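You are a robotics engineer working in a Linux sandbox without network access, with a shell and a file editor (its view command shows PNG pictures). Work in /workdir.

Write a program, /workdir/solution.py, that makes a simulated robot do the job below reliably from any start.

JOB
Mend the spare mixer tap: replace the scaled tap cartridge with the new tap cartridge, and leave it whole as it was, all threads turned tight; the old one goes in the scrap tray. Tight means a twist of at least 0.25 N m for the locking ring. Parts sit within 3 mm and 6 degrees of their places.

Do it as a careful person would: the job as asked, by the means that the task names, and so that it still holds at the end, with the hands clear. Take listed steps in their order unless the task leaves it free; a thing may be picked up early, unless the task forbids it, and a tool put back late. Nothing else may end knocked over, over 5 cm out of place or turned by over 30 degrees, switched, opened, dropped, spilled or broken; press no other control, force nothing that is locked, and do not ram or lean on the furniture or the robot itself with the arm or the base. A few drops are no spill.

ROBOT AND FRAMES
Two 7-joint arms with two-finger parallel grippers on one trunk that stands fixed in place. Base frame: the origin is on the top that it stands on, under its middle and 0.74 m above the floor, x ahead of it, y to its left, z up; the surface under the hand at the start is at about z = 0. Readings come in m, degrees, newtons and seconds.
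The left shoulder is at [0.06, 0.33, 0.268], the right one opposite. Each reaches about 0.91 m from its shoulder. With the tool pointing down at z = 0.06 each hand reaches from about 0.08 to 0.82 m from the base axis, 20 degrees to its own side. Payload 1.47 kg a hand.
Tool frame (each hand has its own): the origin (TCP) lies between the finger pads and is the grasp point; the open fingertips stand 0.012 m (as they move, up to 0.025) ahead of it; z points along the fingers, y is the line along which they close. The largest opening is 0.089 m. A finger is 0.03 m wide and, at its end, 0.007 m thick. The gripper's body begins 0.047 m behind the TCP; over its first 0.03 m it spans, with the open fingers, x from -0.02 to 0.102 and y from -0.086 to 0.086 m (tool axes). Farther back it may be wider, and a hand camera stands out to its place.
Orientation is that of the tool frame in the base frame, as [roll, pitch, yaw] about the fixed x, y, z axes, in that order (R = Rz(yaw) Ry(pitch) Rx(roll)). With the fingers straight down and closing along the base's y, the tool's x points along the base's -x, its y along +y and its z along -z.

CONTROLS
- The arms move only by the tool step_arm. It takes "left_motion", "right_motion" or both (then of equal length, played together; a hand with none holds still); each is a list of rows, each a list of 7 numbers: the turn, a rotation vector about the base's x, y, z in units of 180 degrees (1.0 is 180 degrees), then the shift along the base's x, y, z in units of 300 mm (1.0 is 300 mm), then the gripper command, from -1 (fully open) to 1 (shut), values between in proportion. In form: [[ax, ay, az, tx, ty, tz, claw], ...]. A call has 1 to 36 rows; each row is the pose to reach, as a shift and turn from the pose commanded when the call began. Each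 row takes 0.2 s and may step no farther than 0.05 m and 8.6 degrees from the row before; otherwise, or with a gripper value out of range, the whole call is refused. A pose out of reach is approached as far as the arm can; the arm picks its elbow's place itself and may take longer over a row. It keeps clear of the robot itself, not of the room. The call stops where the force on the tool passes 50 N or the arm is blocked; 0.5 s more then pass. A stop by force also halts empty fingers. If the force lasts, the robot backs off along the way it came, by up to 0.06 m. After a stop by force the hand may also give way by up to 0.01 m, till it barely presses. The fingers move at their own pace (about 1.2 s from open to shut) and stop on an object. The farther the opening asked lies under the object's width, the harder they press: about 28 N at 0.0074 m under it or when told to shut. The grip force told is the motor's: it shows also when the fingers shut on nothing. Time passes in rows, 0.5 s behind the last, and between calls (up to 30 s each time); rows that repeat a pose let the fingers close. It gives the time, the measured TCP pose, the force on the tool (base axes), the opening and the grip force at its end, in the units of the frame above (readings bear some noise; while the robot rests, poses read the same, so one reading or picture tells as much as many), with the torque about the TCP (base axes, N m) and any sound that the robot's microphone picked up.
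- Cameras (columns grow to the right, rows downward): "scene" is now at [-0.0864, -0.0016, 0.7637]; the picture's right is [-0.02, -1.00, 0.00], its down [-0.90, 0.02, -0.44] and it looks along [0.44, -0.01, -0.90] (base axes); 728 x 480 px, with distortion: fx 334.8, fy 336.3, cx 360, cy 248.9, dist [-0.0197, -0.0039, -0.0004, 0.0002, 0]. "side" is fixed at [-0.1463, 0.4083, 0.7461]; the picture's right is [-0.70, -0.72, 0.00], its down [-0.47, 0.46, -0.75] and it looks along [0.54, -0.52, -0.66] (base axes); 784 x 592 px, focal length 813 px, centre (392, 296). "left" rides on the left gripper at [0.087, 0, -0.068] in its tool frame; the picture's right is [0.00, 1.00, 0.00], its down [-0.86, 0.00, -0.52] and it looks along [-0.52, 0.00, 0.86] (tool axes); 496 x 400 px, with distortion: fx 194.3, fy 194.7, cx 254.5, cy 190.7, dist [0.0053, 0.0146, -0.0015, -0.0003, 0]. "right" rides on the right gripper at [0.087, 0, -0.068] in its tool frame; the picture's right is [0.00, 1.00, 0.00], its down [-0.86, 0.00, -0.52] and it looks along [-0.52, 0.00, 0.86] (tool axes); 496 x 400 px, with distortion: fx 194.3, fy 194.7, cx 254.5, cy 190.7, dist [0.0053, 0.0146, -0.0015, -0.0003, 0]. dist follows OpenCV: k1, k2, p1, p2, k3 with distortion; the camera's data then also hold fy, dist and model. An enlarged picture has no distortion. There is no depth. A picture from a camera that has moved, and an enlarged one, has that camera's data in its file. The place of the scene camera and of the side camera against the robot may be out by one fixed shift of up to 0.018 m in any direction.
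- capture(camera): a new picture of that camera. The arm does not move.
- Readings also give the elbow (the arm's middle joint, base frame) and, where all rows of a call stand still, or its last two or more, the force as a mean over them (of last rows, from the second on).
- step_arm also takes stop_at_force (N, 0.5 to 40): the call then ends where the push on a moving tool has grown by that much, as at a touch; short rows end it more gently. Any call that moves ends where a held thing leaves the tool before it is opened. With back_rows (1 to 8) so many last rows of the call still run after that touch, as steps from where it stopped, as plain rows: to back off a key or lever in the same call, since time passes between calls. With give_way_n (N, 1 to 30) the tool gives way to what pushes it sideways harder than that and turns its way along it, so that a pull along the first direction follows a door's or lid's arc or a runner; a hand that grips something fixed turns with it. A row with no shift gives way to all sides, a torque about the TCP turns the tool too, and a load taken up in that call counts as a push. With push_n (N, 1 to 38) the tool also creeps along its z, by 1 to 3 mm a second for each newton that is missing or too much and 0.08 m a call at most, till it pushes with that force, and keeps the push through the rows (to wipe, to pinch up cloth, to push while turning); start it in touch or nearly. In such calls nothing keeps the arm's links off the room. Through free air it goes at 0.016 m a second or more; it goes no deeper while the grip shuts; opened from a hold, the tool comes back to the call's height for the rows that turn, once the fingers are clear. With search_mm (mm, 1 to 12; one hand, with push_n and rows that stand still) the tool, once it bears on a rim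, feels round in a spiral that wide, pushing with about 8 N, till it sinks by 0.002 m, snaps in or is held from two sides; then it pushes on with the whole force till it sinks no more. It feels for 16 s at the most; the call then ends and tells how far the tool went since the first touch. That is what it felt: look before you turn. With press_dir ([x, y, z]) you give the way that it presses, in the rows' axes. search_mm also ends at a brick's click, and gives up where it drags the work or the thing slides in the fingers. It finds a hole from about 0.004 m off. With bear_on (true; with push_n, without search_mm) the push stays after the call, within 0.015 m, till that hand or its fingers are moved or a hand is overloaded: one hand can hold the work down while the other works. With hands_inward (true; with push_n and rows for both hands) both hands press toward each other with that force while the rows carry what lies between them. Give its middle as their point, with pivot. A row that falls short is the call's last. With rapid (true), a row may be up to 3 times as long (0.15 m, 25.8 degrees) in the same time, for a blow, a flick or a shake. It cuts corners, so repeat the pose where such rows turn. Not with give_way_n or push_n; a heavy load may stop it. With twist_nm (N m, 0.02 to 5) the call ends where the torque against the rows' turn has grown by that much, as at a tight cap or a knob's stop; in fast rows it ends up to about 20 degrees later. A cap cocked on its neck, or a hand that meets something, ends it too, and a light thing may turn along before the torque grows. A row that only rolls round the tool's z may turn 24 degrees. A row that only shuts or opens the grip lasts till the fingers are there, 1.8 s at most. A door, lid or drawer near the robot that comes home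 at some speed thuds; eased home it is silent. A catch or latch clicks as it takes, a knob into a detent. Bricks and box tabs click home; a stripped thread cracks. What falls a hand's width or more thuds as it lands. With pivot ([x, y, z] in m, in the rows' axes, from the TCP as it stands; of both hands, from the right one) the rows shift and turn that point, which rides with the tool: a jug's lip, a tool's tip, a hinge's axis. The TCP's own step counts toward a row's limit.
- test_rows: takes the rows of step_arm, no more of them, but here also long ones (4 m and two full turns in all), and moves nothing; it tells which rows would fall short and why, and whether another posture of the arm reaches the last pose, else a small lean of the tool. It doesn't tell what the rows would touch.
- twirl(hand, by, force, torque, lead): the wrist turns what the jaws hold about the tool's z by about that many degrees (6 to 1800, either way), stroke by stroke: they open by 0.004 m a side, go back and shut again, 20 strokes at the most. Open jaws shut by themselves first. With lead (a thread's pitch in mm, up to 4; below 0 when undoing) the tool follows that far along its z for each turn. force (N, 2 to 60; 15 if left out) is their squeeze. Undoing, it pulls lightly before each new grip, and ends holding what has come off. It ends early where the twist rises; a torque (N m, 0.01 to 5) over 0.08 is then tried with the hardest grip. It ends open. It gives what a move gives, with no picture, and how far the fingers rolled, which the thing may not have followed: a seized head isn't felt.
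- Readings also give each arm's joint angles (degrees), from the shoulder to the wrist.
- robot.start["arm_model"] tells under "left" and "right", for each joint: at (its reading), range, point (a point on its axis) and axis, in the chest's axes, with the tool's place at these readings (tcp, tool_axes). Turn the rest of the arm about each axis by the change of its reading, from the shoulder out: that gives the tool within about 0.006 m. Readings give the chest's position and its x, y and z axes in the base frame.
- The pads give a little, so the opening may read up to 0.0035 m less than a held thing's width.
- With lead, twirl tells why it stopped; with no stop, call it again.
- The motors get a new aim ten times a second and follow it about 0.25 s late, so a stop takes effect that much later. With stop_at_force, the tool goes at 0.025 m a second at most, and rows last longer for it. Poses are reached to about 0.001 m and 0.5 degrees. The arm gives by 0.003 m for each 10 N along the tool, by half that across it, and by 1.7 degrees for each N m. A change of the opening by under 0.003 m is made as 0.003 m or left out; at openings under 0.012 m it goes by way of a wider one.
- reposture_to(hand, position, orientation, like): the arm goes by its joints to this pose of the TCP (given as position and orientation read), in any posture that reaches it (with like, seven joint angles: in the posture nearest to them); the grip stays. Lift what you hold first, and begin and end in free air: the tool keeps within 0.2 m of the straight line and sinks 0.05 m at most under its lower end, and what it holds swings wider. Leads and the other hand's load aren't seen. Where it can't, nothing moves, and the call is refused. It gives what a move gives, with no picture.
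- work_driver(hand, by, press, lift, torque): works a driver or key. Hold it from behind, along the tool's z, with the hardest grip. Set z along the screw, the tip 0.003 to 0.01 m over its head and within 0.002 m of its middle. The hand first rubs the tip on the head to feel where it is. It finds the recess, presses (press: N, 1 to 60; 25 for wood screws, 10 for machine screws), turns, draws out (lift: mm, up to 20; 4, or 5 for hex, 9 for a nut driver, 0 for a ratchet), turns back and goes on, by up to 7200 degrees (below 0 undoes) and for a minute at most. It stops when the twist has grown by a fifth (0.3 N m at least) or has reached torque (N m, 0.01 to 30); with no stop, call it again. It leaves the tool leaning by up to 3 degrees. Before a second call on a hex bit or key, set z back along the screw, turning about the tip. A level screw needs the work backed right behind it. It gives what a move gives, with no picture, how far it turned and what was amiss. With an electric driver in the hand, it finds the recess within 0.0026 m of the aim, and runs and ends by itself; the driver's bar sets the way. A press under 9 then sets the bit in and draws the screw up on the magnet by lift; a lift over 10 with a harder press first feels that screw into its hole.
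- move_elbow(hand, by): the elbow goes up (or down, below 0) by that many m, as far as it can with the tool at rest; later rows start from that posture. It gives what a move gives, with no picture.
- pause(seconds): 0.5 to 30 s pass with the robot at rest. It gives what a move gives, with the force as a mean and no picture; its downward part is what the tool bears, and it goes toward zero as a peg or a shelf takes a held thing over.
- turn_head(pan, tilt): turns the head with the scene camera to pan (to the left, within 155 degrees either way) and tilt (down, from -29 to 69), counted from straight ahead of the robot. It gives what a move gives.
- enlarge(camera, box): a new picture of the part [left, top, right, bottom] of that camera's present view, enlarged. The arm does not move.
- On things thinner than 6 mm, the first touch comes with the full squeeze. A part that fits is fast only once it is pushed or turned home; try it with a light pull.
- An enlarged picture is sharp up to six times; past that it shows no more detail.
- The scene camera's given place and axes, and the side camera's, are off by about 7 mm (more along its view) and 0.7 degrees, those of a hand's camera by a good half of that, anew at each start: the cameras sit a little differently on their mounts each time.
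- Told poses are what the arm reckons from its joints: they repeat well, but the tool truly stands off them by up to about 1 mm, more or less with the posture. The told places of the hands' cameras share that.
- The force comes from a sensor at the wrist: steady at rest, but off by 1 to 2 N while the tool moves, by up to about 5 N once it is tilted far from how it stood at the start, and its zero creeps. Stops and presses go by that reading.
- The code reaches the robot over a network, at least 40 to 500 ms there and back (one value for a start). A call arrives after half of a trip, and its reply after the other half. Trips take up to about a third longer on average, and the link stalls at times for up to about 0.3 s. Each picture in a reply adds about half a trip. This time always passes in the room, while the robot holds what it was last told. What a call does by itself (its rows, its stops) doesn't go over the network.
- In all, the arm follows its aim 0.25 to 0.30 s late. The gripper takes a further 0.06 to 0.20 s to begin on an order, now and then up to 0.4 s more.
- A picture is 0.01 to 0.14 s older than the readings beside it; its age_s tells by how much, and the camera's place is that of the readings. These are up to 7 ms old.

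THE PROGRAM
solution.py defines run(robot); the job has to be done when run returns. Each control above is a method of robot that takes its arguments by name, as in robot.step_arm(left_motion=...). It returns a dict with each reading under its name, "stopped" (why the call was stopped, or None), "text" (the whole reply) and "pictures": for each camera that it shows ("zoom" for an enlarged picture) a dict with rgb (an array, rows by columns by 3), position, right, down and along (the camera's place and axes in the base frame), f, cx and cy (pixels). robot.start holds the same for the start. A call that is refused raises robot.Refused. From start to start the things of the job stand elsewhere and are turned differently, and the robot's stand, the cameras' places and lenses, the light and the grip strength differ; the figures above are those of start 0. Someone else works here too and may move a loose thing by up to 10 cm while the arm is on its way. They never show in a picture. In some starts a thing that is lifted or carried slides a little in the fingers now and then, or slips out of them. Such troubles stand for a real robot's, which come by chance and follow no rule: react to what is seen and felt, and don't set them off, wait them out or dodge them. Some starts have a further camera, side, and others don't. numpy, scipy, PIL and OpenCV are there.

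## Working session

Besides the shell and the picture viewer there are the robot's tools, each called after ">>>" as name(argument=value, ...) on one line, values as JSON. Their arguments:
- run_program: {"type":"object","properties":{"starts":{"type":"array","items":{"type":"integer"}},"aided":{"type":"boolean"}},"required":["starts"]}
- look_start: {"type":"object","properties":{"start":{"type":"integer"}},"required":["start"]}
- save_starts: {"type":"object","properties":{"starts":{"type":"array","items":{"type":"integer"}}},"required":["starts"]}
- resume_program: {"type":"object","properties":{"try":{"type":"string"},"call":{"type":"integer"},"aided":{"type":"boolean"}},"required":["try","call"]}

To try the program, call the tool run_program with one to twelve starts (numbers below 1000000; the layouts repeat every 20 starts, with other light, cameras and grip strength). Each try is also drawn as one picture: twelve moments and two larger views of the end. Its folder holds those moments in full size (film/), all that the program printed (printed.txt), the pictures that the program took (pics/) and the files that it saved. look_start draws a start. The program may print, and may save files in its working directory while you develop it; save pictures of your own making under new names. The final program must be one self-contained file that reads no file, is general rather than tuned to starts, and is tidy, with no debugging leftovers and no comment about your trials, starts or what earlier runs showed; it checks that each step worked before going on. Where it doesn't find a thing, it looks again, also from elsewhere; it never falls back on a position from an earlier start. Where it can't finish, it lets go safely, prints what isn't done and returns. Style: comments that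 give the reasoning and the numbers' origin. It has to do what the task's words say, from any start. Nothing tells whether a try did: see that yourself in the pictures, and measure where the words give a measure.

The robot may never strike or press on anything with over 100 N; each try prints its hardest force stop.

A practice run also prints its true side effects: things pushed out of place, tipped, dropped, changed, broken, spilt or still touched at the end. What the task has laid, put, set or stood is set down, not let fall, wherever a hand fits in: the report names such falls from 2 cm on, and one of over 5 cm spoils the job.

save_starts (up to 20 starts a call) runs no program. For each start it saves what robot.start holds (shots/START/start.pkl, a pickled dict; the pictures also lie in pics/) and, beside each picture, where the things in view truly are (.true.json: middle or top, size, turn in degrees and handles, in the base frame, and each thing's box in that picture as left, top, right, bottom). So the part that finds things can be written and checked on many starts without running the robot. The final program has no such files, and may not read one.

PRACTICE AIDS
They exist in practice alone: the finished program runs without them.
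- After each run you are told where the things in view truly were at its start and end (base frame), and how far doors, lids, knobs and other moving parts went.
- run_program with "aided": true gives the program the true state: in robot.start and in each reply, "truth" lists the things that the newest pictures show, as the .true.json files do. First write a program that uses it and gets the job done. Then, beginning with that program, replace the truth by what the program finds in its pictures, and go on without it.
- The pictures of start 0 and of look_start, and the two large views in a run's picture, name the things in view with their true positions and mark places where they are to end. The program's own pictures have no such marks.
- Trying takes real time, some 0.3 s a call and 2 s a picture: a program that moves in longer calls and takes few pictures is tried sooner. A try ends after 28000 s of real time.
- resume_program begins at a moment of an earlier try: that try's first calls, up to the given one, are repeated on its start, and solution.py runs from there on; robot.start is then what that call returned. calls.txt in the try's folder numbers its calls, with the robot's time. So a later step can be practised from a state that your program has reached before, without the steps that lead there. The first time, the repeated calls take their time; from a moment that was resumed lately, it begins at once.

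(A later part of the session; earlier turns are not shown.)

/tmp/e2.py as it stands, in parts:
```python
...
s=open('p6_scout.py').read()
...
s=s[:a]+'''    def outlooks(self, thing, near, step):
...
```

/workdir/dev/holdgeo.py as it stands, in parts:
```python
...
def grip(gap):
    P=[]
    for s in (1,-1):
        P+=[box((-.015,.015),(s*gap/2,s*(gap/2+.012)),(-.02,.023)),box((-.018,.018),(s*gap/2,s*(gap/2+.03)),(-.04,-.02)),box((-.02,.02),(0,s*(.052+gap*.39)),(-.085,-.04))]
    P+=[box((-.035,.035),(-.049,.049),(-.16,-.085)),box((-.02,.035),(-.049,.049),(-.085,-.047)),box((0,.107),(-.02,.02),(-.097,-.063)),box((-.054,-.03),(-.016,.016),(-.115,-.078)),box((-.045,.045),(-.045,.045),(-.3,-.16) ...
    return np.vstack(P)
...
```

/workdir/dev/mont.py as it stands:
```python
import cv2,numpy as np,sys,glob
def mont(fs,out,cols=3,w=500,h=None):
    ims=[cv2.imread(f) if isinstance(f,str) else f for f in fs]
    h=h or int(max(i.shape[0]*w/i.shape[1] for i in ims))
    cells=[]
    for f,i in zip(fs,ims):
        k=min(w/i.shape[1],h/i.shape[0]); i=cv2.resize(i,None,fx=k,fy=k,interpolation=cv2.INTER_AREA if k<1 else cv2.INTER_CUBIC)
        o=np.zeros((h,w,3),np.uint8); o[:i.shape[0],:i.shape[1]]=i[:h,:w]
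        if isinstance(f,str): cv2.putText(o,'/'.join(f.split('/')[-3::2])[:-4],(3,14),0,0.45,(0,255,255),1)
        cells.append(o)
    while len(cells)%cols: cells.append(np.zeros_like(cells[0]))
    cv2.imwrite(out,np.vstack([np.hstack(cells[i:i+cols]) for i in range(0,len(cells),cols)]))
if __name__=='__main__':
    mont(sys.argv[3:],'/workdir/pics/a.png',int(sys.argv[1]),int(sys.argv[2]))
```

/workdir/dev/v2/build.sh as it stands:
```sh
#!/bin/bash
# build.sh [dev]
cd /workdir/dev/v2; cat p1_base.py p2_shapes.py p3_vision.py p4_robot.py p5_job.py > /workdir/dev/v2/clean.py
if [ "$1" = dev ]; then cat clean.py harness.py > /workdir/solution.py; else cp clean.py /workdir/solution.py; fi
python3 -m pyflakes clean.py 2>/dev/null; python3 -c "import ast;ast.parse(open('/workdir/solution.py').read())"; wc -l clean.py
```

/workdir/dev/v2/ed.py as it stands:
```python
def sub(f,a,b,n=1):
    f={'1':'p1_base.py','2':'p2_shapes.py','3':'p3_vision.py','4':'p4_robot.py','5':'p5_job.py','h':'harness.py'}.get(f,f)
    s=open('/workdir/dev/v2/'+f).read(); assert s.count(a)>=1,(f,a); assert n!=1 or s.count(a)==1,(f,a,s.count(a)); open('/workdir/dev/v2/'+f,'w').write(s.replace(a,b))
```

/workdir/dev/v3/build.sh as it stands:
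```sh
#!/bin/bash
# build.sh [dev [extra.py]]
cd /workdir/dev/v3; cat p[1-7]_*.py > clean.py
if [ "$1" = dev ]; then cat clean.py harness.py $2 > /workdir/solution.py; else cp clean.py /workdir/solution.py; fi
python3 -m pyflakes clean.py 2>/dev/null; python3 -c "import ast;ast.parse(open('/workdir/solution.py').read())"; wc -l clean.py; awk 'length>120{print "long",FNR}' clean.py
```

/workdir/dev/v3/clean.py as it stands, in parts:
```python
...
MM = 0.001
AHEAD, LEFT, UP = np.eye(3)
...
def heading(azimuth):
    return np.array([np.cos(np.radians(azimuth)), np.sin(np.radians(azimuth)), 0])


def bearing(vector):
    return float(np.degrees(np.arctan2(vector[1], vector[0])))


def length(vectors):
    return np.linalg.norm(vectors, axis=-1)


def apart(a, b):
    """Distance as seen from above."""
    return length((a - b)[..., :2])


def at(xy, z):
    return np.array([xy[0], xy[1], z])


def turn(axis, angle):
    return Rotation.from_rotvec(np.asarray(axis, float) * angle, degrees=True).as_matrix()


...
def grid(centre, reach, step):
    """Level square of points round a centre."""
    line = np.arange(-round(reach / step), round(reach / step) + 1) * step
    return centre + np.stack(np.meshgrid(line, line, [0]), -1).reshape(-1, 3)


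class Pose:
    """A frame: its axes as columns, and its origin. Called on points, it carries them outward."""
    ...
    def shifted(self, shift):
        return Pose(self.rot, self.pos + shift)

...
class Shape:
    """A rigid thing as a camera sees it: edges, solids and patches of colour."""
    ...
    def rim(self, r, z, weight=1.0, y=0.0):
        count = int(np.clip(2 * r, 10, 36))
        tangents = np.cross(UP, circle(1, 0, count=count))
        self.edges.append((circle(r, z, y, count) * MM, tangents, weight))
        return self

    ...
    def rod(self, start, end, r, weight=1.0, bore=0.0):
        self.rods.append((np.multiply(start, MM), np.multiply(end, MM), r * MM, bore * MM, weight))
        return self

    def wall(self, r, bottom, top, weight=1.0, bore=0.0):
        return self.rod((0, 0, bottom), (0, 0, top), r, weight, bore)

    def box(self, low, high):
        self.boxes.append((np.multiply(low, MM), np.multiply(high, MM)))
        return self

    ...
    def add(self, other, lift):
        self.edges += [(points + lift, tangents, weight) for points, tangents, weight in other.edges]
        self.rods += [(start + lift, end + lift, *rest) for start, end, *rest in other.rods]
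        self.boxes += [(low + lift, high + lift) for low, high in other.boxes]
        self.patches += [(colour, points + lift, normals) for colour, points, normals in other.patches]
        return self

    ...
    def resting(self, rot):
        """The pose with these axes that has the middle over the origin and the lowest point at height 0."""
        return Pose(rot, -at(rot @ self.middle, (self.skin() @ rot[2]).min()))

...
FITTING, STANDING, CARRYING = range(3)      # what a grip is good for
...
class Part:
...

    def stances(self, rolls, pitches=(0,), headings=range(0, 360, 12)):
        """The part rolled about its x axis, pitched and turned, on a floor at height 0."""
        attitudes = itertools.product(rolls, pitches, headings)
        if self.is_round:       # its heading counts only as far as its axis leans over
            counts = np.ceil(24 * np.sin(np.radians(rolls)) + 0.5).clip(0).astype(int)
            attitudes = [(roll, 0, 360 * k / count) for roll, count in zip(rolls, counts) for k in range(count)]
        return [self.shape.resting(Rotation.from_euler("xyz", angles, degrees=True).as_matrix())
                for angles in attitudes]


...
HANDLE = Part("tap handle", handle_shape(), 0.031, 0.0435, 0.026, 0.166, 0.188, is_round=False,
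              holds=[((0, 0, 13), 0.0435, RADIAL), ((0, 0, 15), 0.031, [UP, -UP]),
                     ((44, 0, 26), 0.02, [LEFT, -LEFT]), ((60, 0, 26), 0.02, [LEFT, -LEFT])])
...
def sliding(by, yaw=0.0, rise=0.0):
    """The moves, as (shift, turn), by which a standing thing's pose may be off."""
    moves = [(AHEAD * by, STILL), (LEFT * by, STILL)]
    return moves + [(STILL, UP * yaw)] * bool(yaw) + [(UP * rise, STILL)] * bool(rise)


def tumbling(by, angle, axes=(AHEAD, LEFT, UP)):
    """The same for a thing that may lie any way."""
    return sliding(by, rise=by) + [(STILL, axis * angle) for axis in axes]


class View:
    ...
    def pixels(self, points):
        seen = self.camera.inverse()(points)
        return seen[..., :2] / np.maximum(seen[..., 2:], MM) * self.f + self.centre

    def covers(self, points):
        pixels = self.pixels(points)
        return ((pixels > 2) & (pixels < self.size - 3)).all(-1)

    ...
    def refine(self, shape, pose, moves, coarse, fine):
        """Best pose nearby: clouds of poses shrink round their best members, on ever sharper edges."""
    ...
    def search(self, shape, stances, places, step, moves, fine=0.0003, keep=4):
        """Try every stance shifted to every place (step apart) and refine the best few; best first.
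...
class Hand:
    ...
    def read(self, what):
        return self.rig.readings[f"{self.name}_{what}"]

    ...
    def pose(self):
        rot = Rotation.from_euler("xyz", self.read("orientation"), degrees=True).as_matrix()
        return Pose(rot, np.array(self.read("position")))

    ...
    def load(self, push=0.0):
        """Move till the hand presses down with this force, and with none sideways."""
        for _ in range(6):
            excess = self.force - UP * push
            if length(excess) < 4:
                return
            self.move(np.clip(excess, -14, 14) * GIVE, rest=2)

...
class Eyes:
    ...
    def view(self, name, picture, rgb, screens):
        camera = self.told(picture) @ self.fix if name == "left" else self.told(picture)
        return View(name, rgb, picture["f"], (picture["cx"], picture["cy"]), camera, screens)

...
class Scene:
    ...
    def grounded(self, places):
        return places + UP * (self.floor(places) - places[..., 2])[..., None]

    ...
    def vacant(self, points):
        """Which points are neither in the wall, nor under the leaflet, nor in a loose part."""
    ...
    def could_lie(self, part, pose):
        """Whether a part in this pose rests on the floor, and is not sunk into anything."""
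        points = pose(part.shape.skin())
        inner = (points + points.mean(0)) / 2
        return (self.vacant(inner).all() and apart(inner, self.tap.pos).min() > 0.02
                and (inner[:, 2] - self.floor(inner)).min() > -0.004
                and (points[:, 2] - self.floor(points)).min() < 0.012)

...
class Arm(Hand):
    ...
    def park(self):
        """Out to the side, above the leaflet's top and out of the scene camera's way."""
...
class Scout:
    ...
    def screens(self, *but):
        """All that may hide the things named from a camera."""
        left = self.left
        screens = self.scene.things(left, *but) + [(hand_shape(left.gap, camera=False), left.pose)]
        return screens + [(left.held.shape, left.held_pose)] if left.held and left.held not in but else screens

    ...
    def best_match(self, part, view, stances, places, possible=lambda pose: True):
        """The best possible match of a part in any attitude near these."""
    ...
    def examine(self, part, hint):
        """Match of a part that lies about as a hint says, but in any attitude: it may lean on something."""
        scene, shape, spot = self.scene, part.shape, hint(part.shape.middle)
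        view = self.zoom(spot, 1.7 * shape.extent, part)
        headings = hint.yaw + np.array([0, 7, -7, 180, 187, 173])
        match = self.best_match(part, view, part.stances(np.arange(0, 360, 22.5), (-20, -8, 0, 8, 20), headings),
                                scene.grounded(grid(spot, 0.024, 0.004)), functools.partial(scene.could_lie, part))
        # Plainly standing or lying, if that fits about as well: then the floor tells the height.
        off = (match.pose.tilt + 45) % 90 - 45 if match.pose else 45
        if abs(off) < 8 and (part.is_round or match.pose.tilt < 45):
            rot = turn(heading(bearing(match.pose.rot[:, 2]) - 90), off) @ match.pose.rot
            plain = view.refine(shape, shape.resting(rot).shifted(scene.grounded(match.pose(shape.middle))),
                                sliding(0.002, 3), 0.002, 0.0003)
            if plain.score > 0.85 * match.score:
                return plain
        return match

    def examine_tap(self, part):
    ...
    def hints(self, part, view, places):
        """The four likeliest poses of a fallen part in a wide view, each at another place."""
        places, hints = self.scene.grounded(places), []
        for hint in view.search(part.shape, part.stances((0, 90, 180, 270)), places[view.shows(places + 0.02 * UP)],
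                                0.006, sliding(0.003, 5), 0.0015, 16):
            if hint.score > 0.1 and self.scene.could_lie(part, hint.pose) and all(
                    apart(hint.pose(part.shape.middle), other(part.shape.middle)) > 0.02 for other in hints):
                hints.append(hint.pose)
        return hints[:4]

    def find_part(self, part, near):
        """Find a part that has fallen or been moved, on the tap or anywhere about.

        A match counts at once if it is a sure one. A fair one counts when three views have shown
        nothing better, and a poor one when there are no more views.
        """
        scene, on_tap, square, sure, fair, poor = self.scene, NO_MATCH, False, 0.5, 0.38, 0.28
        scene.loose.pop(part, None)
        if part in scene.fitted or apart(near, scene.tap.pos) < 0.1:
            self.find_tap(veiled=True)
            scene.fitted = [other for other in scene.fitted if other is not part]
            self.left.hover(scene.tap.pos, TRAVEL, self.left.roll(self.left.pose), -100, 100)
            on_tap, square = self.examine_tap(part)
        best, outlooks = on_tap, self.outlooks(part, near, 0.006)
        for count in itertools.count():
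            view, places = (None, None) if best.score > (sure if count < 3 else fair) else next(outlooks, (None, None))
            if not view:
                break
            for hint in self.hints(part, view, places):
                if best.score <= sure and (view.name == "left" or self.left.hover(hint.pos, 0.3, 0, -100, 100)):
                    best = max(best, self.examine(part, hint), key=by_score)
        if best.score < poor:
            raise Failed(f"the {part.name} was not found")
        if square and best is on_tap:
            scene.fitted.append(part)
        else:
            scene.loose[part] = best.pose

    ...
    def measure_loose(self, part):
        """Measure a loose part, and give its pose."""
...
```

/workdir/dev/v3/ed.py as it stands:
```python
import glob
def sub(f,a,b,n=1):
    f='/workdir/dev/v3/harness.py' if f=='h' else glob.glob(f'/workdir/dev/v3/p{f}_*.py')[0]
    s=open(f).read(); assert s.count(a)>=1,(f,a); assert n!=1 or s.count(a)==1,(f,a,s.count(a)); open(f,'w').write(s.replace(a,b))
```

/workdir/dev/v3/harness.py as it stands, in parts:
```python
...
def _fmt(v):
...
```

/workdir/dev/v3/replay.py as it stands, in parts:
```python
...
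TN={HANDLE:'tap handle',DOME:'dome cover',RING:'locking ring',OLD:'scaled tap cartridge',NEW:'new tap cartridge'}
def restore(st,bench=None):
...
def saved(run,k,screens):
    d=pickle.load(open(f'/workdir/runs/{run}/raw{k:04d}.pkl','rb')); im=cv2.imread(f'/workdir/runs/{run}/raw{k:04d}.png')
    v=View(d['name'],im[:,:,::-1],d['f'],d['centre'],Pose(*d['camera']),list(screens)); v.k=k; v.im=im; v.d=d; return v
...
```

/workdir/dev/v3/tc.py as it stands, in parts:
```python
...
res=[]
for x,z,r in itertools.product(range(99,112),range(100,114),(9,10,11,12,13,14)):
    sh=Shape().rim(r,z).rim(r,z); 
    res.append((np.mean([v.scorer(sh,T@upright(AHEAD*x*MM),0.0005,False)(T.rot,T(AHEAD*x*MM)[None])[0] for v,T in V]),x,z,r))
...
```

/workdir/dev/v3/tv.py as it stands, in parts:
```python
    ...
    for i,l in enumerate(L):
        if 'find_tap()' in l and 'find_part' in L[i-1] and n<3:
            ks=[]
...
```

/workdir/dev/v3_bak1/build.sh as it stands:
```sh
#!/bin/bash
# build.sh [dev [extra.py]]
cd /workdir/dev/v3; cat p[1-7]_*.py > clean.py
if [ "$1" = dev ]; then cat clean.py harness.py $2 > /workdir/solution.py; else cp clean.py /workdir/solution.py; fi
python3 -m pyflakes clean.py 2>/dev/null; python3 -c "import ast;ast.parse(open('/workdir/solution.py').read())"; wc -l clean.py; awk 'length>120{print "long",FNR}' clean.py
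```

View /workdir/pics/a.png

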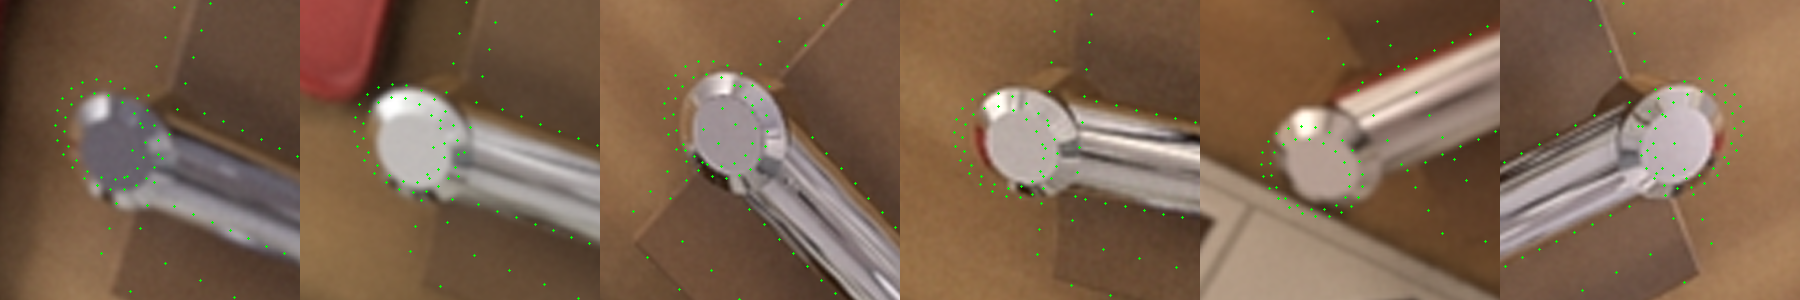

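```bash
cd /workdir/dev/v3; sed -i 's/sh=Shape().rim(r,z).rim(r,z); /sh=Shape().rim(r,z).rim(r,z).wall(1,0,1,0)/; s/range(100,114),(9,10,11,12,13,14)/range(98,118),(7,8,9,10,11,12,13,14)/; s/print(\*sorted(res)\[::-1\]\[:8\],sep=.\\n.)/[print(max(e for e in res if e[3]==r)) for r in range(7,15)]/' tc.py; python3 tc.py
```

```text
8
(np.float64(0.14853714753098773), 104, 111, 7)
(np.float64(0.16691185141881335), 104, 108, 8)
(np.float64(0.14052117457379237), 107, 104, 9)
(np.float64(0.1627899683021411), 107, 99, 10)
(np.float64(0.162390999199011), 106, 98, 11)
(np.float64(0.2089234483377082), 105, 101, 12)
(np.float64(0.14115170414614958), 104, 101, 13)
(np.float64(0.10993610056328218), 102, 107, 14)
```

```bash
cd /workdir/dev/v3; python3 - <<'EOF'
from ed import sub
sub('2','''.rod((108, 0, 80), (108, 0, 107), 12, 0)
    shape.add(Shape().rim(11.5, 106).rim(9, 107.5, 0.5), (108 * MM, 0, 0))
''','''.add(end_piece, AHEAD * 0.1045)
''')
sub('2','''    shape = Shape().box((-60, -60, 0), (120, 60, 36))
''','''    shape = Shape().box((-60, -60, 0), (120, 60, 36))
    end_piece = Shape().wall(12, 78, 101, 0).wall(8.3, 101, 107, 0).rim(12, 101.5).rim(8.3, 107.3)
''')
EOF
./build.sh dev; sed -i 's/ and n<3:/ and n<1:/' tv.py; (python3 tv.py 026_start{0,1,2,4,5,6} > /tmp/o1.txt 2>&1 &  python3 tv.py 026_start{7,8,9,10,11,14} > /tmp/o2.txt 2>&1; wait); cat /tmp/o1.txt /tmp/o2.txt
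cat > th.py <<'EOF'
# hints on the wide views of find_part, and examine on the saved zooms that hold the part
exec(open('/workdir/dev/v3/replay.py').read().split("if __name__=='__main__':\n    a=")[0])
def ctr(part,pose): return pose(np.array([33.5,0,15.5])*MM if part is HANDLE else UP*part.height/2)
only=sys.argv[1].split(',')
for run in sys.argv[2:]:
    L=open(f'/workdir/runs/{run}/log.txt').read().split('\n'); done={}
    for i,l in enumerate(L):
        m=re.match(r'( *)\d+ find_part\((.*?),(.*)\)',l)
        if not m or m[2].split()[-1] not in only: continue
        part=NAMES[m[2]]; near=np.array(eval(m[3]))
        body=list(itertools.takewhile(lambda x:x.startswith(m[1]+' '),L[i+1:]))
        for j,x in enumerate(body):
            w=re.match(m[1]+r'  ~ v(\d+) search',x)
            if not w or done.get(part,0)>=3: continue
            k=int(w[1]); d=pickle.load(open(f'/workdir/runs/{run}/raw{k:04d}.pkl','rb')); job=restore(d['state']); s=job.scout; tr=d['truth'][TN[part]]; C=np.array(tr['centre'])
            v=saved(run,k,s.screens(part))
            if C[2]>0.1 or not v.covers(C): continue
            done[part]=done.get(part,0)+1
            pl=grid(at(near,0),0.17,0.006) if v.name=='left' else grid(np.array([.45,.05,0]),.6,.006); pl=pl[job.scene.vacant(pl)&(abs(pl[:,0]-.45)<.42)]
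            t=time.time(); H=s.hints(part,v,pl); E=[apart(ctr(part,h),C) for h in H]
            msg=f'{run[4:]} {k} {v.name[0]} {part.name[-6:]} T{np.round(C*1000).astype(int)}/{tr.get("tilt")} hints {np.round(np.array(E)*1000).astype(int)} {time.time()-t:.0f}s'
            zs=[int(z[1]) for y in body[j+1:j+40] if (z:=re.search(r'~ v(\d+) search',y)) and k<int(z[1])<=k+4]
            zs=[(length(z.pixels(C)-z.size/2),z.k) for kk in set(zs) if (z:=saved(run,kk,[])).covers(C) and z.f>250]
            if H and zs and v.name=='left':
                kk=min(zs)[1]; s.zoom=lambda p,size,*but: saved(run,kk,s.screens(*but)); t=time.time(); r=s.examine(part,H[int(np.argmin(E))])
                if r.pose: msg+=f' | v{kk} s={r.score:.2f} err {np.round((ctr(part,r.pose)-C)*1000,1)} tilt {r.pose.tilt:.0f} {time.time()-t:.0f}s'
            print(msg,flush=True)
EOF
(python3 th.py handle 026_start{0,1,2,4,5,6} > /tmp/o1.txt 2>&1 &  python3 th.py handle 026_start{7,8,9,11,14} 025_start3 > /tmp/o2.txt 2>&1; wait); cat /tmp/o1.txt /tmp/o2.txt
```

```text
1991 clean.py
start0 [131, 132] tap hand wide 0.49 other 0.27 | zoom 0.55 err [ 0.2 -0.9] yaw 1.8 | old pose err 1.1 1.5s
start1 [129, 130] tap hand wide 0.45 other 0.24 | zoom 0.49 err [-1.4 -1.9] yaw -0.0 | old pose err 1.8 1.5s
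start2 [131, 132] tap hand wide 0.49 other 0.25 | zoom 0.52 err [-1.9 -0.3] yaw 0.3 | old pose err 1.2 1.5s
start4 [131, 132] tap hand wide 0.51 other 0.29 | zoom 0.58 err [-1.9 -2. ] yaw 2.0 | old pose err 1.4 1.2s
start5 [128, 129] tap hand wide 0.50 other 0.26 | zoom 0.54 err [-1.3 -0.2] yaw 0.7 | old pose err 0.9 1.5s
start6 [160, 161] tap hand wide 0.51 other 0.23 | zoom 0.53 err [-0.1 -0.3] yaw 0.0 | old pose err 0.2 1.2s
start7 [150, 151] tap hand wide 0.42 other 0.23 | zoom 0.51 err [-0.9 -1.1] yaw 0.6 | old pose err 1.0 1.5s
start8 [209, 210] tap hand wide 0.49 other 0.22 | zoom 0.49 err [2.8 0.9] yaw -2.5 | old pose err 0.4 1.5s
start9 [233, 234] tap hand wide 0.54 other 0.30 | zoom 0.59 err [-0.5 -0.2] yaw 0.0 | old pose err 0.8 1.5s
start10 [201, 202] tap hand wide 0.48 other 0.20 | zoom 0.51 err [0.3 0. ] yaw 0.3 | old pose err 0.5 1.3s
start11 [162, 163] tap hand wide 0.42 other 0.23 | zoom 0.38 err [-0.5 -1.2] yaw -1.2 | old pose err 0.8 1.5s
start14 [164, 165] tap hand wide 0.51 other 0.25 | zoom 0.56 err [2.9 3. ] yaw -2.7 | old pose err 0.6 1.5s
start0 140 l handle T[172 149  17]/90 hints [ 2 64 52 22] 9s | v141 s=0.49 err [ 0.4 -0.8 12.1] tilt 91 7s
start0 149 l handle T[172 149  17]/90 hints [ 2 51 68 50] 9s | v150 s=0.50 err [0.6 0.  0.2] tilt 90 6s
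start0 157 l handle T[172 149  17]/90 hints [ 4 78 90 45] 8s | v159 s=0.37 err [-0.6  4.8 -7.2] tilt 99 7s
start1 138 l handle T[141  60  16]/180 hints [ 2 21 64 56] 8s | v139 s=0.53 err [-1.8 -2.4  1.8] tilt 172 5s
start2 140 l handle T[334  36  17]/90 hints [ 4 26] 8s | v144 s=0.66 err [ 2.4  0.5 -9.4] tilt 90 9s
start2 149 l handle T[334  36  17]/90 hints [  2 152  20  39] 8s | v150 s=0.64 err [-1.   0.7 -1.3] tilt 90 6s
start2 157 l handle T[334  36  17]/90 hints [ 7 51 25] 8s | v158 s=0.56 err [ 1.1  3.9 -3. ] tilt 89 6s
start4 146 l handle T[ 77 -95  16]/180 hints [] 8s
start4 154 l handle T[ 77 -95  16]/180 hints [338 374] 8s
start4 161 s handle T[ 77 -95  16]/180 hints [  6 569 826] 28s
start5 137 l handle T[356  -8  16]/0 hints [ 10  12 260] 9s | v138 s=0.81 err [-0.5  0.2 -0.5] tilt 0 9s
start5 154 l handle T[356  -8  16]/0 hints [  5 110 117] 8s | v155 s=0.75 err [-0.6 -0.4 -0.5] tilt 0 9s
start6 176 l handle T[ 236 -125   22]/87 hints [349 334 316] 7s
start6 182 l handle T[ 236 -125   22]/87 hints [417 456] 7s
start6 215 l handle T[ 236 -125   22]/87 hints [338 456 431 388] 6s
start7 159 l handle T[425  49  23]/172 hints [ 4 69 53 49] 9s | v160 s=0.61 err [-1.8 -2.7  3.9] tilt 172 9s
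start8 227 l handle T[ 104 -207   16]/180 hints [461 449] 8s
start8 235 l handle T[ 104 -207   16]/180 hints [459 392] 8s
start8 240 s handle T[ 104 -207   16]/180 hints [ 13 596 576 476] 33s
start9 242 l handle T[456 204  16]/0 hints [ 15 195 259] 8s | v243 s=0.77 err [ 1.3 -1.4 -0.5] tilt 0 5s
start11 241 l handle T[-45 -60  17]/90 hints [184] 7s | v243 s=0.13 err [113.4  91.6  42.5] tilt 120 7s
start11 249 l handle T[-45 -60  17]/90 hints [335] 8s
start11 256 s handle T[-45 -60  17]/90 hints [902 876 828 931] 30s
start14 179 l handle T[ 214 -231   23]/160 hints [260 250 403 283] 9s
start14 186 l handle T[ 214 -231   23]/160 hints [ 67 311 404 476] 9s | v188 s=0.54 err [-2.1  2.  -1.9] tilt 160 4s
start3 151 l handle T[242 156  42]/140 hints [ 43 180 163 173] 7s | v154 s=0.20 err [ 34.9 -21.   11.2] tilt 176 7s
```

```bash
cd /workdir/dev/v3; python3 - <<'EOF'
from ed import sub
sub('6','''        # Plainly standing or lying, if that fits about as well: then the floor tells the height.
        off = (match.pose.tilt + 45) % 90 - 45 if match.pose else 45
        if abs(off) < 8 and (part.is_round or match.pose.tilt < 45):
            rot = turn(heading(bearing(match.pose.rot[:, 2]) - 90), off) @ match.pose.rot
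            plain = view.refine(shape, shape.resting(rot).shifted(scene.grounded(match.pose(shape.middle))),
                                sliding(0.002, 3), 0.002, 0.0003)
            if plain.score > 0.85 * match.score:
                return plain
        return match
''','''        if not match.pose:
            return match
        # Plainly standing or lying, if that fits about as well: then the floor tells the height.
        stance, places = part.levelled(match.pose), grid(match.pose(shape.middle), 0.009, 0.003)
        plain = view.search(shape, [stance], scene.grounded(places), 0.003, sliding(0.0015, 3), keep=2)[0]
        return plain if plain.score > 0.85 * match.score and scene.could_lie(part, plain.pose) else match
''')
sub('2','''    def stances(self,''','''    def levelled(self, pose):
        """The nearest stance that the part keeps on a level top. On its side, the handle dips by 8 degrees."""
        if self.is_round or not 45 < pose.tilt < 135:
            return self.shape.resting(turn(heading(bearing(pose.rot[:, 2]) - 90), (pose.tilt + 45) % 90 - 45) @ pose.rot)
        return self.stances([90 * np.sign(pose.rot[2, 1])], [8], [pose.yaw])[0]

    def stances(self,''')
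sub('6','(sure if count < 3 else fair)','(sure if count < 4 else fair)')
sub('6','when three views have shown','when four views have shown')
EOF
./build.sh dev; cd /workdir/runs; grep -A14 'find_part(tap' 025_start3/log.txt | grep -v ' \. ' | head -3;  awk '/find_part\(tap/{p=1} p&&/examine\(|FOUND|-> <|RESULT/{print} /FOUND/&&p{exit}' 025_start3/log.txt | sed 's/^ *//' | cut -c1-100 | paste - - | head -14; python3 ../dev/mont.py 3 496 025_start3/raw0151.png 025_start3/raw0154.png /tmp/mock/v0154.jpg
```

```text
1994 clean.py
long 492
  137 find_part(tap handle,[0.31, 0.184, 0.251])
    137 find_tap()
      137 seek(tap,[Shape,Shape],[9],[0.317, 0.18, 0.0],0.25,0.006)
-> <(307.6,165.6,163.1|72.3,4.9) s=0.20>	151 examine(tap handle,[0.394, 0.26, 0.022])
-> <(380.6,281.6,24.1|-102.9,66.4) s=0.45>	152 examine(tap handle,[0.431, 0.202, 0.016])
-> <(480.2,205.0,32.3|-117.6,126.0) s=0.45>	153 examine(tap handle,[0.242, 0.159, 0.016])
-> <(207.7,165.2,35.9|-32.5,141.0) s=0.62>	->  FOUND tap handle (207.7,165.2,35.9|-32.5,141.0)
```

View /workdir/pics/a.png

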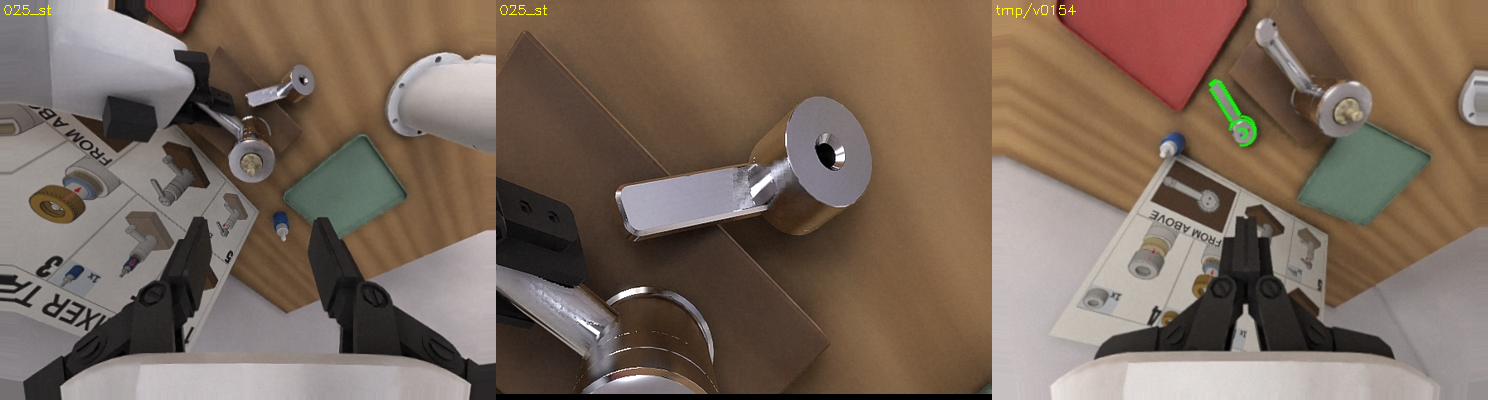

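```bash
cd /workdir/dev/v3; python3 - <<'EOF'
from ed import sub
sub('2','''        if self.is_round or not 45 < pose.tilt < 135:
            return self.shape.resting(turn(heading(bearing(pose.rot[:, 2]) - 90), (pose.tilt + 45) % 90 - 45) @ pose.rot)
''','''        if self.is_round or not 45 < pose.tilt < 135:
            off = (pose.tilt + 45) % 90 - 45
            return self.shape.resting(turn(heading(bearing(pose.rot[:, 2]) - 90), off) @ pose.rot)
''')
sub('6','''        match = self.best_match(part, view, part.stances(np.arange(0, 360, 22.5), (-20, -8, 0, 8, 20), headings),
                                scene.grounded(grid(spot, 0.024, 0.004)), functools.partial(scene.could_lie, part))
''','''        stances = part.stances(np.arange(0, 360, 22.5), (-40, -25, -10, 0, 10, 25, 40), headings)
        places = grid(at(spot, 0), 0.032, 0.004)
        places = np.unique(np.vstack([places, scene.grounded(places)]), axis=0)
        match = self.best_match(part, view, stances, places, functools.partial(scene.could_lie, part))
''')
sub('6','''            if hint.score > 0.1 and self.scene.could_lie(part, hint.pose) and all(
                    apart(hint.pose(part.shape.middle), other(part.shape.middle)) > 0.02 for other in hints):
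''','''            if hint.score > 0.12 and all(apart(hint.pose(part.shape.middle), other(part.shape.middle)) > 0.025
                                         for other in hints):
''')
EOF
./build.sh dev; sed -i 's/done.get(part,0)>=3/done.get(part,0)>=int(os.environ.get("N",3))/; s/hints {np.round(np.array(E)\*1000).astype(int)}/hints {np.round(np.array(E)*1000).astype(int)}/' th.py
(N=2 python3 th.py handle,cartridge,ring,cover 026_start{0,1,2,5,6} > /tmp/o1.txt 2>&1 &  N=1 python3 th.py handle,cartridge,ring,cover 026_start{7,8,9,10,11,14} 025_start3 025_start0 > /tmp/o2.txt 2>&1; wait); cat /tmp/o1.txt /tmp/o2.txt; python3 replay.py 026_start{0,1,2,4,5,6,7,8,9,14} -m examine_tap 2>&1 | grep -v 'tap handle' | cut -c1-190 | awk '{k=$1$4; if (n[k]++<2) print}'
```

```text
1997 clean.py
start0 60 l tridge T[334 211  42]/0 hints [4] 3s | v61 s=0.64 err [ 1.9 -0.3  0. ] tilt 0 2s
start0 140 l handle T[172 149  17]/90 hints [  2  64  52 242] 9s | v141 s=0.49 err [ 1.  -4.   0.6] tilt 90 10s
start0 149 l handle T[172 149  17]/90 hints [ 2 51 68 50] 9s | v150 s=0.49 err [0.7 0.1 0.6] tilt 90 10s
start0 475 l tridge T[355  99  38]/0 hints [  1 136 196 171] 3s | v476 s=0.60 err [1.4 1.6 0. ] tilt 0 2s
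start1 60 l tridge T[399 293  42]/0 hints [4] 3s | v61 s=0.68 err [-1.1 -1.6  0. ] tilt 0 2s
start1 138 l handle T[141  60  16]/180 hints [ 2 57 56] 9s | v139 s=0.67 err [-2.  -0.2 -0.5] tilt 180 8s
start2 60 l tridge T[426 225  42]/0 hints [  2 135 194  38] 3s | v61 s=0.71 err [-0.9  0.7  0. ] tilt 0 2s
start2 140 l handle T[334  36  17]/90 hints [ 4 26] 8s | v144 s=0.65 err [-1.6 -0.2  0.6] tilt 90 13s
start2 149 l handle T[334  36  17]/90 hints [  2 152  45] 8s | v150 s=0.61 err [-1.4  0.6  0.6] tilt 90 9s
start5 62 l tridge T[384 226  42]/0 hints [  2 178] 2s | v63 s=0.71 err [-0.7  0.2  0. ] tilt 0 2s
start5 137 l handle T[356  -8  16]/0 hints [ 10  23 260] 8s | v138 s=0.81 err [-0.5  0.2 -0.5] tilt 0 13s
start5 154 l handle T[356  -8  16]/0 hints [  5 206 110 117] 8s | v155 s=0.75 err [-0.6 -0.4 -0.5] tilt 0 13s
start6 59 l tridge T[374 225  24]/87 hints [ 1 29 25] 3s | v60 s=0.64 err [ 0.4  0.7 -2.6] tilt 90 2s
start6 176 l handle T[ 236 -125   22]/87 hints [329 298 392 349] 7s | v178 s=0.05 err [226.1 131.5  40.3] tilt 55 9s
start6 182 l handle T[ 236 -125   22]/87 hints [301 396 314 334] 7s
start7 61 l tridge T[246 143  21]/90 hints [  2  37  30 292] 3s | v62 s=0.61 err [ 0.1 -0.5  0.5] tilt 90 2s
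start7 159 l handle T[425  49  23]/172 hints [ 4 69 49 49] 9s | v160 s=0.60 err [-1.8 -2.7  3.9] tilt 172 13s
start8 59 l tridge T[327 286  21]/90 hints [ 1 32] 3s | v60 s=0.72 err [0.7 1.4 0.4] tilt 90 2s
start8 227 l handle T[ 104 -207   16]/180 hints [461 449] 9s
start9 59 l tridge T[306 272  21]/90 hints [  1  26 215] 3s | v60 s=0.68 err [0.8 0.3 0.5] tilt 90 2s
start9 242 l handle T[456 204  16]/0 hints [ 15 256 303 172] 9s | v243 s=0.77 err [ 1.3 -1.4 -0.5] tilt 0 8s
start9 787 l tridge T[380 123  17]/90 hints [  1  35  28 123] 3s | v788 s=0.58 err [ 0.7 -0.8  0.5] tilt 90 2s
start10 59 l tridge T[418  66  17]/90 hints [ 1 29 39] 3s | v60 s=0.68 err [-0.5  1.3  0.5] tilt 90 2s
start11 58 l tridge T[446 219  17]/90 hints [ 3 57 36] 3s | v59 s=0.79 err [-0.4 -2.2  0.5] tilt 90 2s
start11 241 l handle T[-45 -60  17]/90 hints [347 184] 8s | v243 s=0.05 err [160.1 106.3  58.1] tilt 75 9s
start14 60 l tridge T[443 145  21]/113 hints [ 4 25] 3s | v61 s=0.67 err [0.5 0.5 1.7] tilt 112 2s
start14 179 l handle T[ 214 -231   23]/160 hints [260 341 250 403] 8s
start3 66 l tridge T[290 418  21]/90 hints [  1  32 230] 3s | v67 s=0.77 err [-1.2 -0.2  0.5] tilt 90 2s
start3 151 l handle T[242 156  42]/140 hints [169  43   4 180] 7s | v154 s=0.21 err [ 0.3  1.2 -1.8] tilt 155 11s
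start3 385 l g ring T[387 223  25]/113 hints [6] 1s | v387 s=0.55 err [-1.9 -0.7  2.6] tilt 71 1s
start0 59 l tridge T[294 251  21]/90 hints [ 1 29] 3s | v60 s=0.62 err [ 1.  -0.2  0.5] tilt 90 2s
_start0 279 examine_tap dome cover | old (245.1,85.9,137.8|149.1,1.9) s=0.73 | new (246.7,86.5,136.2|-87.2,0.0) s=0.69 | err [0.7, 0.5, 1.2] tilt 0.0 1.4s
_start0 382 examine_tap locking ring | old (245.8,86.4,145.2|-154.4,6.1) s=0.54 | new (247.5,86.8,142.8|-86.7,0.0) s=0.54 | err [0.5, -0.2, -0.2] tilt 0.0 1.4s
_start0 471 examine_tap scaled cartridge | old (221.4,71.0,176.8|116.0,57.0) s=0.18 | new (236.5,92.4,172.4|-50.6,36.2) s=0.18 | err [-134.2, -22.7, 165.1] tilt 36.2 2.1s
_start1 290 examine_tap dome cover | old (531.3,34.1,0.0|-89.5,0.0) s=0.03 | new (504.6,58.9,177.2|68.1,60.1) s=0.37 | err [214.7, -84.1, 15.2] tilt 21.1 1.4s
_start1 332 examine_tap dome cover | old (531.8,33.3,0.0|-89.5,0.0) s=0.03 | new (499.8,70.1,173.2|-0.2,42.0) s=0.18 | err [198.6, -82.3, 14.6] tilt 3.0 1.4s
_start1 561 examine_tap locking ring | old (300.9,128.3,0.0|-111.4,0.0) s=0.15 | new (304.6,132.8,147.2|-111.4,0.0) s=0.10 | err [1.6, 2.8, 10.2] tilt 0.0 1.3s
_start1 617 examine_tap locking ring | old (299.9,126.5,0.0|-110.7,0.0) s=0.12 | new (293.9,146.2,137.2|3.6,33.0) s=0.16 | err [-7.8, 11.5, -1.3] tilt 33.0 1.4s
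_start1 917 examine_tap scaled cartridge | old (314.6,144.1,167.7|-34.9,43.1) s=0.14 | new (302.1,139.9,177.1|-34.5,38.3) s=0.16 | err [-13.5, -10.0, 56.9] tilt 38.3 2.1s
_start2 447 examine_tap dome cover | old (267.2,81.5,141.0|100.2,9.8) s=0.89 | new (267.3,81.6,140.8|50.2,9.8) s=0.87 | err [-0.8, 1.1, -0.4] tilt 0.8 1.5s
_start2 479 examine_tap dome cover | old (265.8,81.3,140.7|99.4,9.2) s=0.88 | new (265.8,81.3,140.6|50.0,9.2) s=0.88 | err [-0.5, 0.8, 0.4] tilt 0.2 1.5s
_start4 252 examine_tap dome cover | old (311.8,19.7,133.7|-103.4,0.5) s=0.79 | new (311.6,19.5,133.9|-82.0,0.0) s=0.74 | err [-0.4, -1.5, -0.1] tilt 0.0 1.4s
_start4 309 examine_tap dome cover | old (304.2,15.3,-0.0|-73.4,0.0) s=0.11 | new (308.6,17.8,156.9|-50.3,40.0) s=0.82 | err [0.2, -1.6, -1.4] tilt 1.0 1.4s
_start4 444 examine_tap locking ring | old (311.4,19.2,0.0|-83.0,0.0) s=0.21 | new (311.8,19.4,137.0|-83.0,0.0) s=0.24 | err [-0.2, -1.6, 0.0] tilt 0.0 1.5s
_start4 511 examine_tap locking ring | old (311.6,19.1,0.0|-83.6,0.0) s=0.15 | new (312.5,20.7,137.4|-83.6,0.0) s=0.22 | err [0.5, -0.3, 0.4] tilt 0.0 1.5s
_start4 693 examine_tap scaled cartridge | old (329.5,35.2,178.6|-56.1,41.6) s=0.21 | new (312.7,26.2,152.8|-64.9,42.9) s=0.18 | err [-22.5, -6.2, 30.6] tilt 42.9 2.2s
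_start5 252 examine_tap dome cover | old (262.5,71.9,145.7|-150.8,16.6) s=0.80 | new (262.5,71.7,145.8|-63.0,16.8) s=0.79 | err [-0.7, -0.2, 0.2] tilt -0.2 1.4s
_start5 287 examine_tap dome cover | old (262.5,71.3,145.5|153.8,16.5) s=0.80 | new (262.5,71.3,145.7|-108.4,16.6) s=0.79 | err [-0.8, -0.7, 0.1] tilt 0.6 1.4s
_start6 388 examine_tap dome cover | old (406.2,120.2,0.0|-91.0,0.0) s=0.20 | new (410.1,119.6,157.6|97.5,39.6) s=0.41 | err [-0.0, 0.3, 0.4] tilt -0.4 1.2s
_start6 413 examine_tap dome cover | old (417.4,124.9,0.0|-102.3,0.0) s=0.08 | new (410.1,119.8,156.8|2.0,39.4) s=0.89 | err [-0.0, 0.4, -0.4] tilt -0.6 1.3s
_start6 586 examine_tap locking ring | old (406.3,120.3,0.0|-91.0,0.0) s=0.18 | new (411.1,125.4,138.3|-91.0,0.0) s=0.14 | err [5.1, 5.4, 1.3] tilt 0.0 1.2s
_start6 618 examine_tap locking ring | old (406.1,120.2,0.0|-90.4,0.0) s=0.15 | new (412.7,129.0,135.2|-42.5,27.4) s=0.22 | err [4.4, 5.6, -2.8] tilt 27.4 1.2s
_start6 824 examine_tap scaled cartridge | old (415.7,114.3,176.5|-53.5,35.4) s=0.16 | new (390.8,111.6,175.2|77.1,17.3) s=0.17 | err [-4.4, -11.8, 61.4] tilt 17.3 1.9s
_start7 268 examine_tap dome cover | old (300.5,-31.4,146.9|-150.1,16.9) s=0.76 | new (300.5,-31.4,147.0|-160.5,16.9) s=0.71 | err [-0.9, -0.6, -0.6] tilt -0.1 1.3s
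_start7 300 examine_tap dome cover | old (300.5,-31.4,146.8|-130.4,16.9) s=0.75 | new (300.6,-31.3,146.6|-86.8,16.9) s=0.70 | err [-0.8, -0.5, -1.0] tilt -0.1 1.3s
_start8 450 examine_tap dome cover | old (254.8,82.5,137.1|-56.6,1.5) s=0.90 | new (256.1,83.0,135.8|-77.4,0.0) s=0.85 | err [0.1, 0.0, 0.8] tilt 0.0 1.3s
_start8 546 examine_tap locking ring | old (256.7,83.0,0.0|-78.9,0.0) s=0.19 | new (256.9,83.5,150.4|76.1,25.0) s=0.57 | err [0.5, -0.2, -0.4] tilt 1.0 1.3s
_start8 556 examine_tap locking ring | old (256.7,83.0,-0.0|-77.6,0.0) s=0.18 | new (256.9,83.2,150.0|24.0,24.2) s=0.59 | err [0.6, -0.3, -0.8] tilt 0.2 1.3s
_start8 642 examine_tap scaled cartridge | old (272.0,91.7,0.0|-73.0,0.0) s=0.15 | new (281.8,76.6,112.4|-116.4,19.4) s=0.14 | err [13.8, -2.5, -1.7] tilt 18.4 2.2s
_start8 652 examine_tap scaled cartridge | old (282.2,76.0,112.9|-110.8,19.5) s=0.15 | new (282.1,76.0,113.2|-111.2,19.5) s=0.14 | err [14.1, -3.0, -1.0] tilt 18.5 2.2s
_start9 361 examine_tap dome cover | old (297.3,70.0,140.6|0.5,10.0) s=0.98 | new (297.3,69.9,140.5|-95.8,9.9) s=0.98 | err [0.7, -0.7, -0.7] tilt -0.1 1.3s
_start9 393 examine_tap dome cover | old (297.0,69.5,140.5|-98.0,9.5) s=0.98 | new (297.0,69.5,140.6|1.9,9.6) s=0.99 | err [0.3, -0.2, -0.6] tilt 0.6 1.3s
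_start9 654 examine_tap locking ring | old (293.1,65.3,143.7|-49.5,0.8) s=0.62 | new (293.2,65.4,144.1|-84.5,0.0) s=0.55 | err [0.2, -0.6, 1.1] tilt 0.0 1.3s
_start9 700 examine_tap locking ring | old (293.0,65.3,143.2|-1.2,0.9) s=0.69 | new (293.3,65.5,142.7|-84.3,0.0) s=0.58 | err [0.3, -0.5, -0.3] tilt 0.0 1.3s
_start9 783 examine_tap scaled cartridge | old (327.5,95.1,138.7|-61.8,29.8) s=0.20 | new (287.9,55.8,155.0|-77.9,27.7) s=0.21 | err [-109.0, -72.5, 171.6] tilt -62.3 2.1s
start14 437 examine_tap dome cover | old (312.6,12.0,147.7|-106.9,17.6) s=0.64 | new (312.3,12.0,147.7|-104.7,16.9) s=0.63 | err [0.3, 0.6, 1.1] tilt -0.1 1.3s
start14 467 examine_tap dome cover | old (312.6,11.9,147.5|-107.9,17.8) s=0.61 | new (312.3,12.0,147.7|-156.2,17.2) s=0.61 | err [0.1, 0.6, 1.0] tilt 0.2 1.3s
```

```bash
cd /workdir/dev/v3; python3 - <<'EOF'
from ed import sub
sub('6','False, 0.5, 0.38, 0.28','False, 0.45, 0.34, 0.26')
sub('7','''        if arm is self.right:
            arm.park()
        elif checked:
            self.scout.measure_loose(part)
''','''        if arm is self.right:
            arm.park()
        if checked and arm is self.left and arm.grip.use == FITTING:
            self.scout.measure_loose(part)
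        elif checked:
            self.scout.find_part(part, pose.pos)
''')
EOF
./build.sh dev; cat > t.py <<'EOF'
exec(open('/workdir/dev/v3/replay.py').read().split("if __name__=='__main__':\n    a=")[0])
run='025_start3'; d=pickle.load(open(f'/workdir/runs/{run}/raw0151.pkl','rb')); job=restore(d['state']); s=job.scout; part=HANDLE
v=saved(run,151,s.screens(part)); pl=grid(np.array([.31,.184,0]),.17,.006); H=s.hints(part,v,pl); print([_fmt(h) for h in H])
z=saved(run,154,s.screens(part)); st=part.stances([180],[-40],[-32])[0]; st=Pose(st.rot,np.array([.2077,.1652,.0359]))
print(_fmt(z.refine(part.shape,st,tumbling(.002,6),.002,.0003)))
hint=H[2]; spot=hint(part.shape.middle); headings = hint.yaw + np.array([0, 7, -7, 180, 187, 173])
places = grid(at(spot, 0), 0.032, 0.004); places = np.unique(np.vstack([places, job.scene.grounded(places)]), axis=0)
M=z.search(part.shape,part.stances(np.arange(0, 360, 22.5), (-40, -25, -10, 0, 10, 25, 40), headings),places,.004,tumbling(.002,8),keep=8)
for m in M: print(_fmt(m),job.scene.could_lie(part,m.pose))
EOF
python3 t.py
```

```text
1999 clean.py
['(428.6,217.1,31.0|-90.4,180.0)', '(403.3,189.5,21.9|-103.2,90.0)', '(435.3,247.2,31.0|93.3,180.0)', '(311.6,124.7,67.0|154.9,180.0)']
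<(207.6,165.6,35.8|-32.6,140.5) s=0.43>Traceback (most recent call last):
  File "/workdir/dev/v3/t.py", line 9, in <module>
    for m in M: print(_fmt(m),job.scene.could_lie(part,m.pose))
                              ~~~~~~~~~~~~~~~~~~~^^^^^^^^^^^^^
  File "<string>", line 951, in could_lie
TypeError: 'NoneType' object is not callable
```

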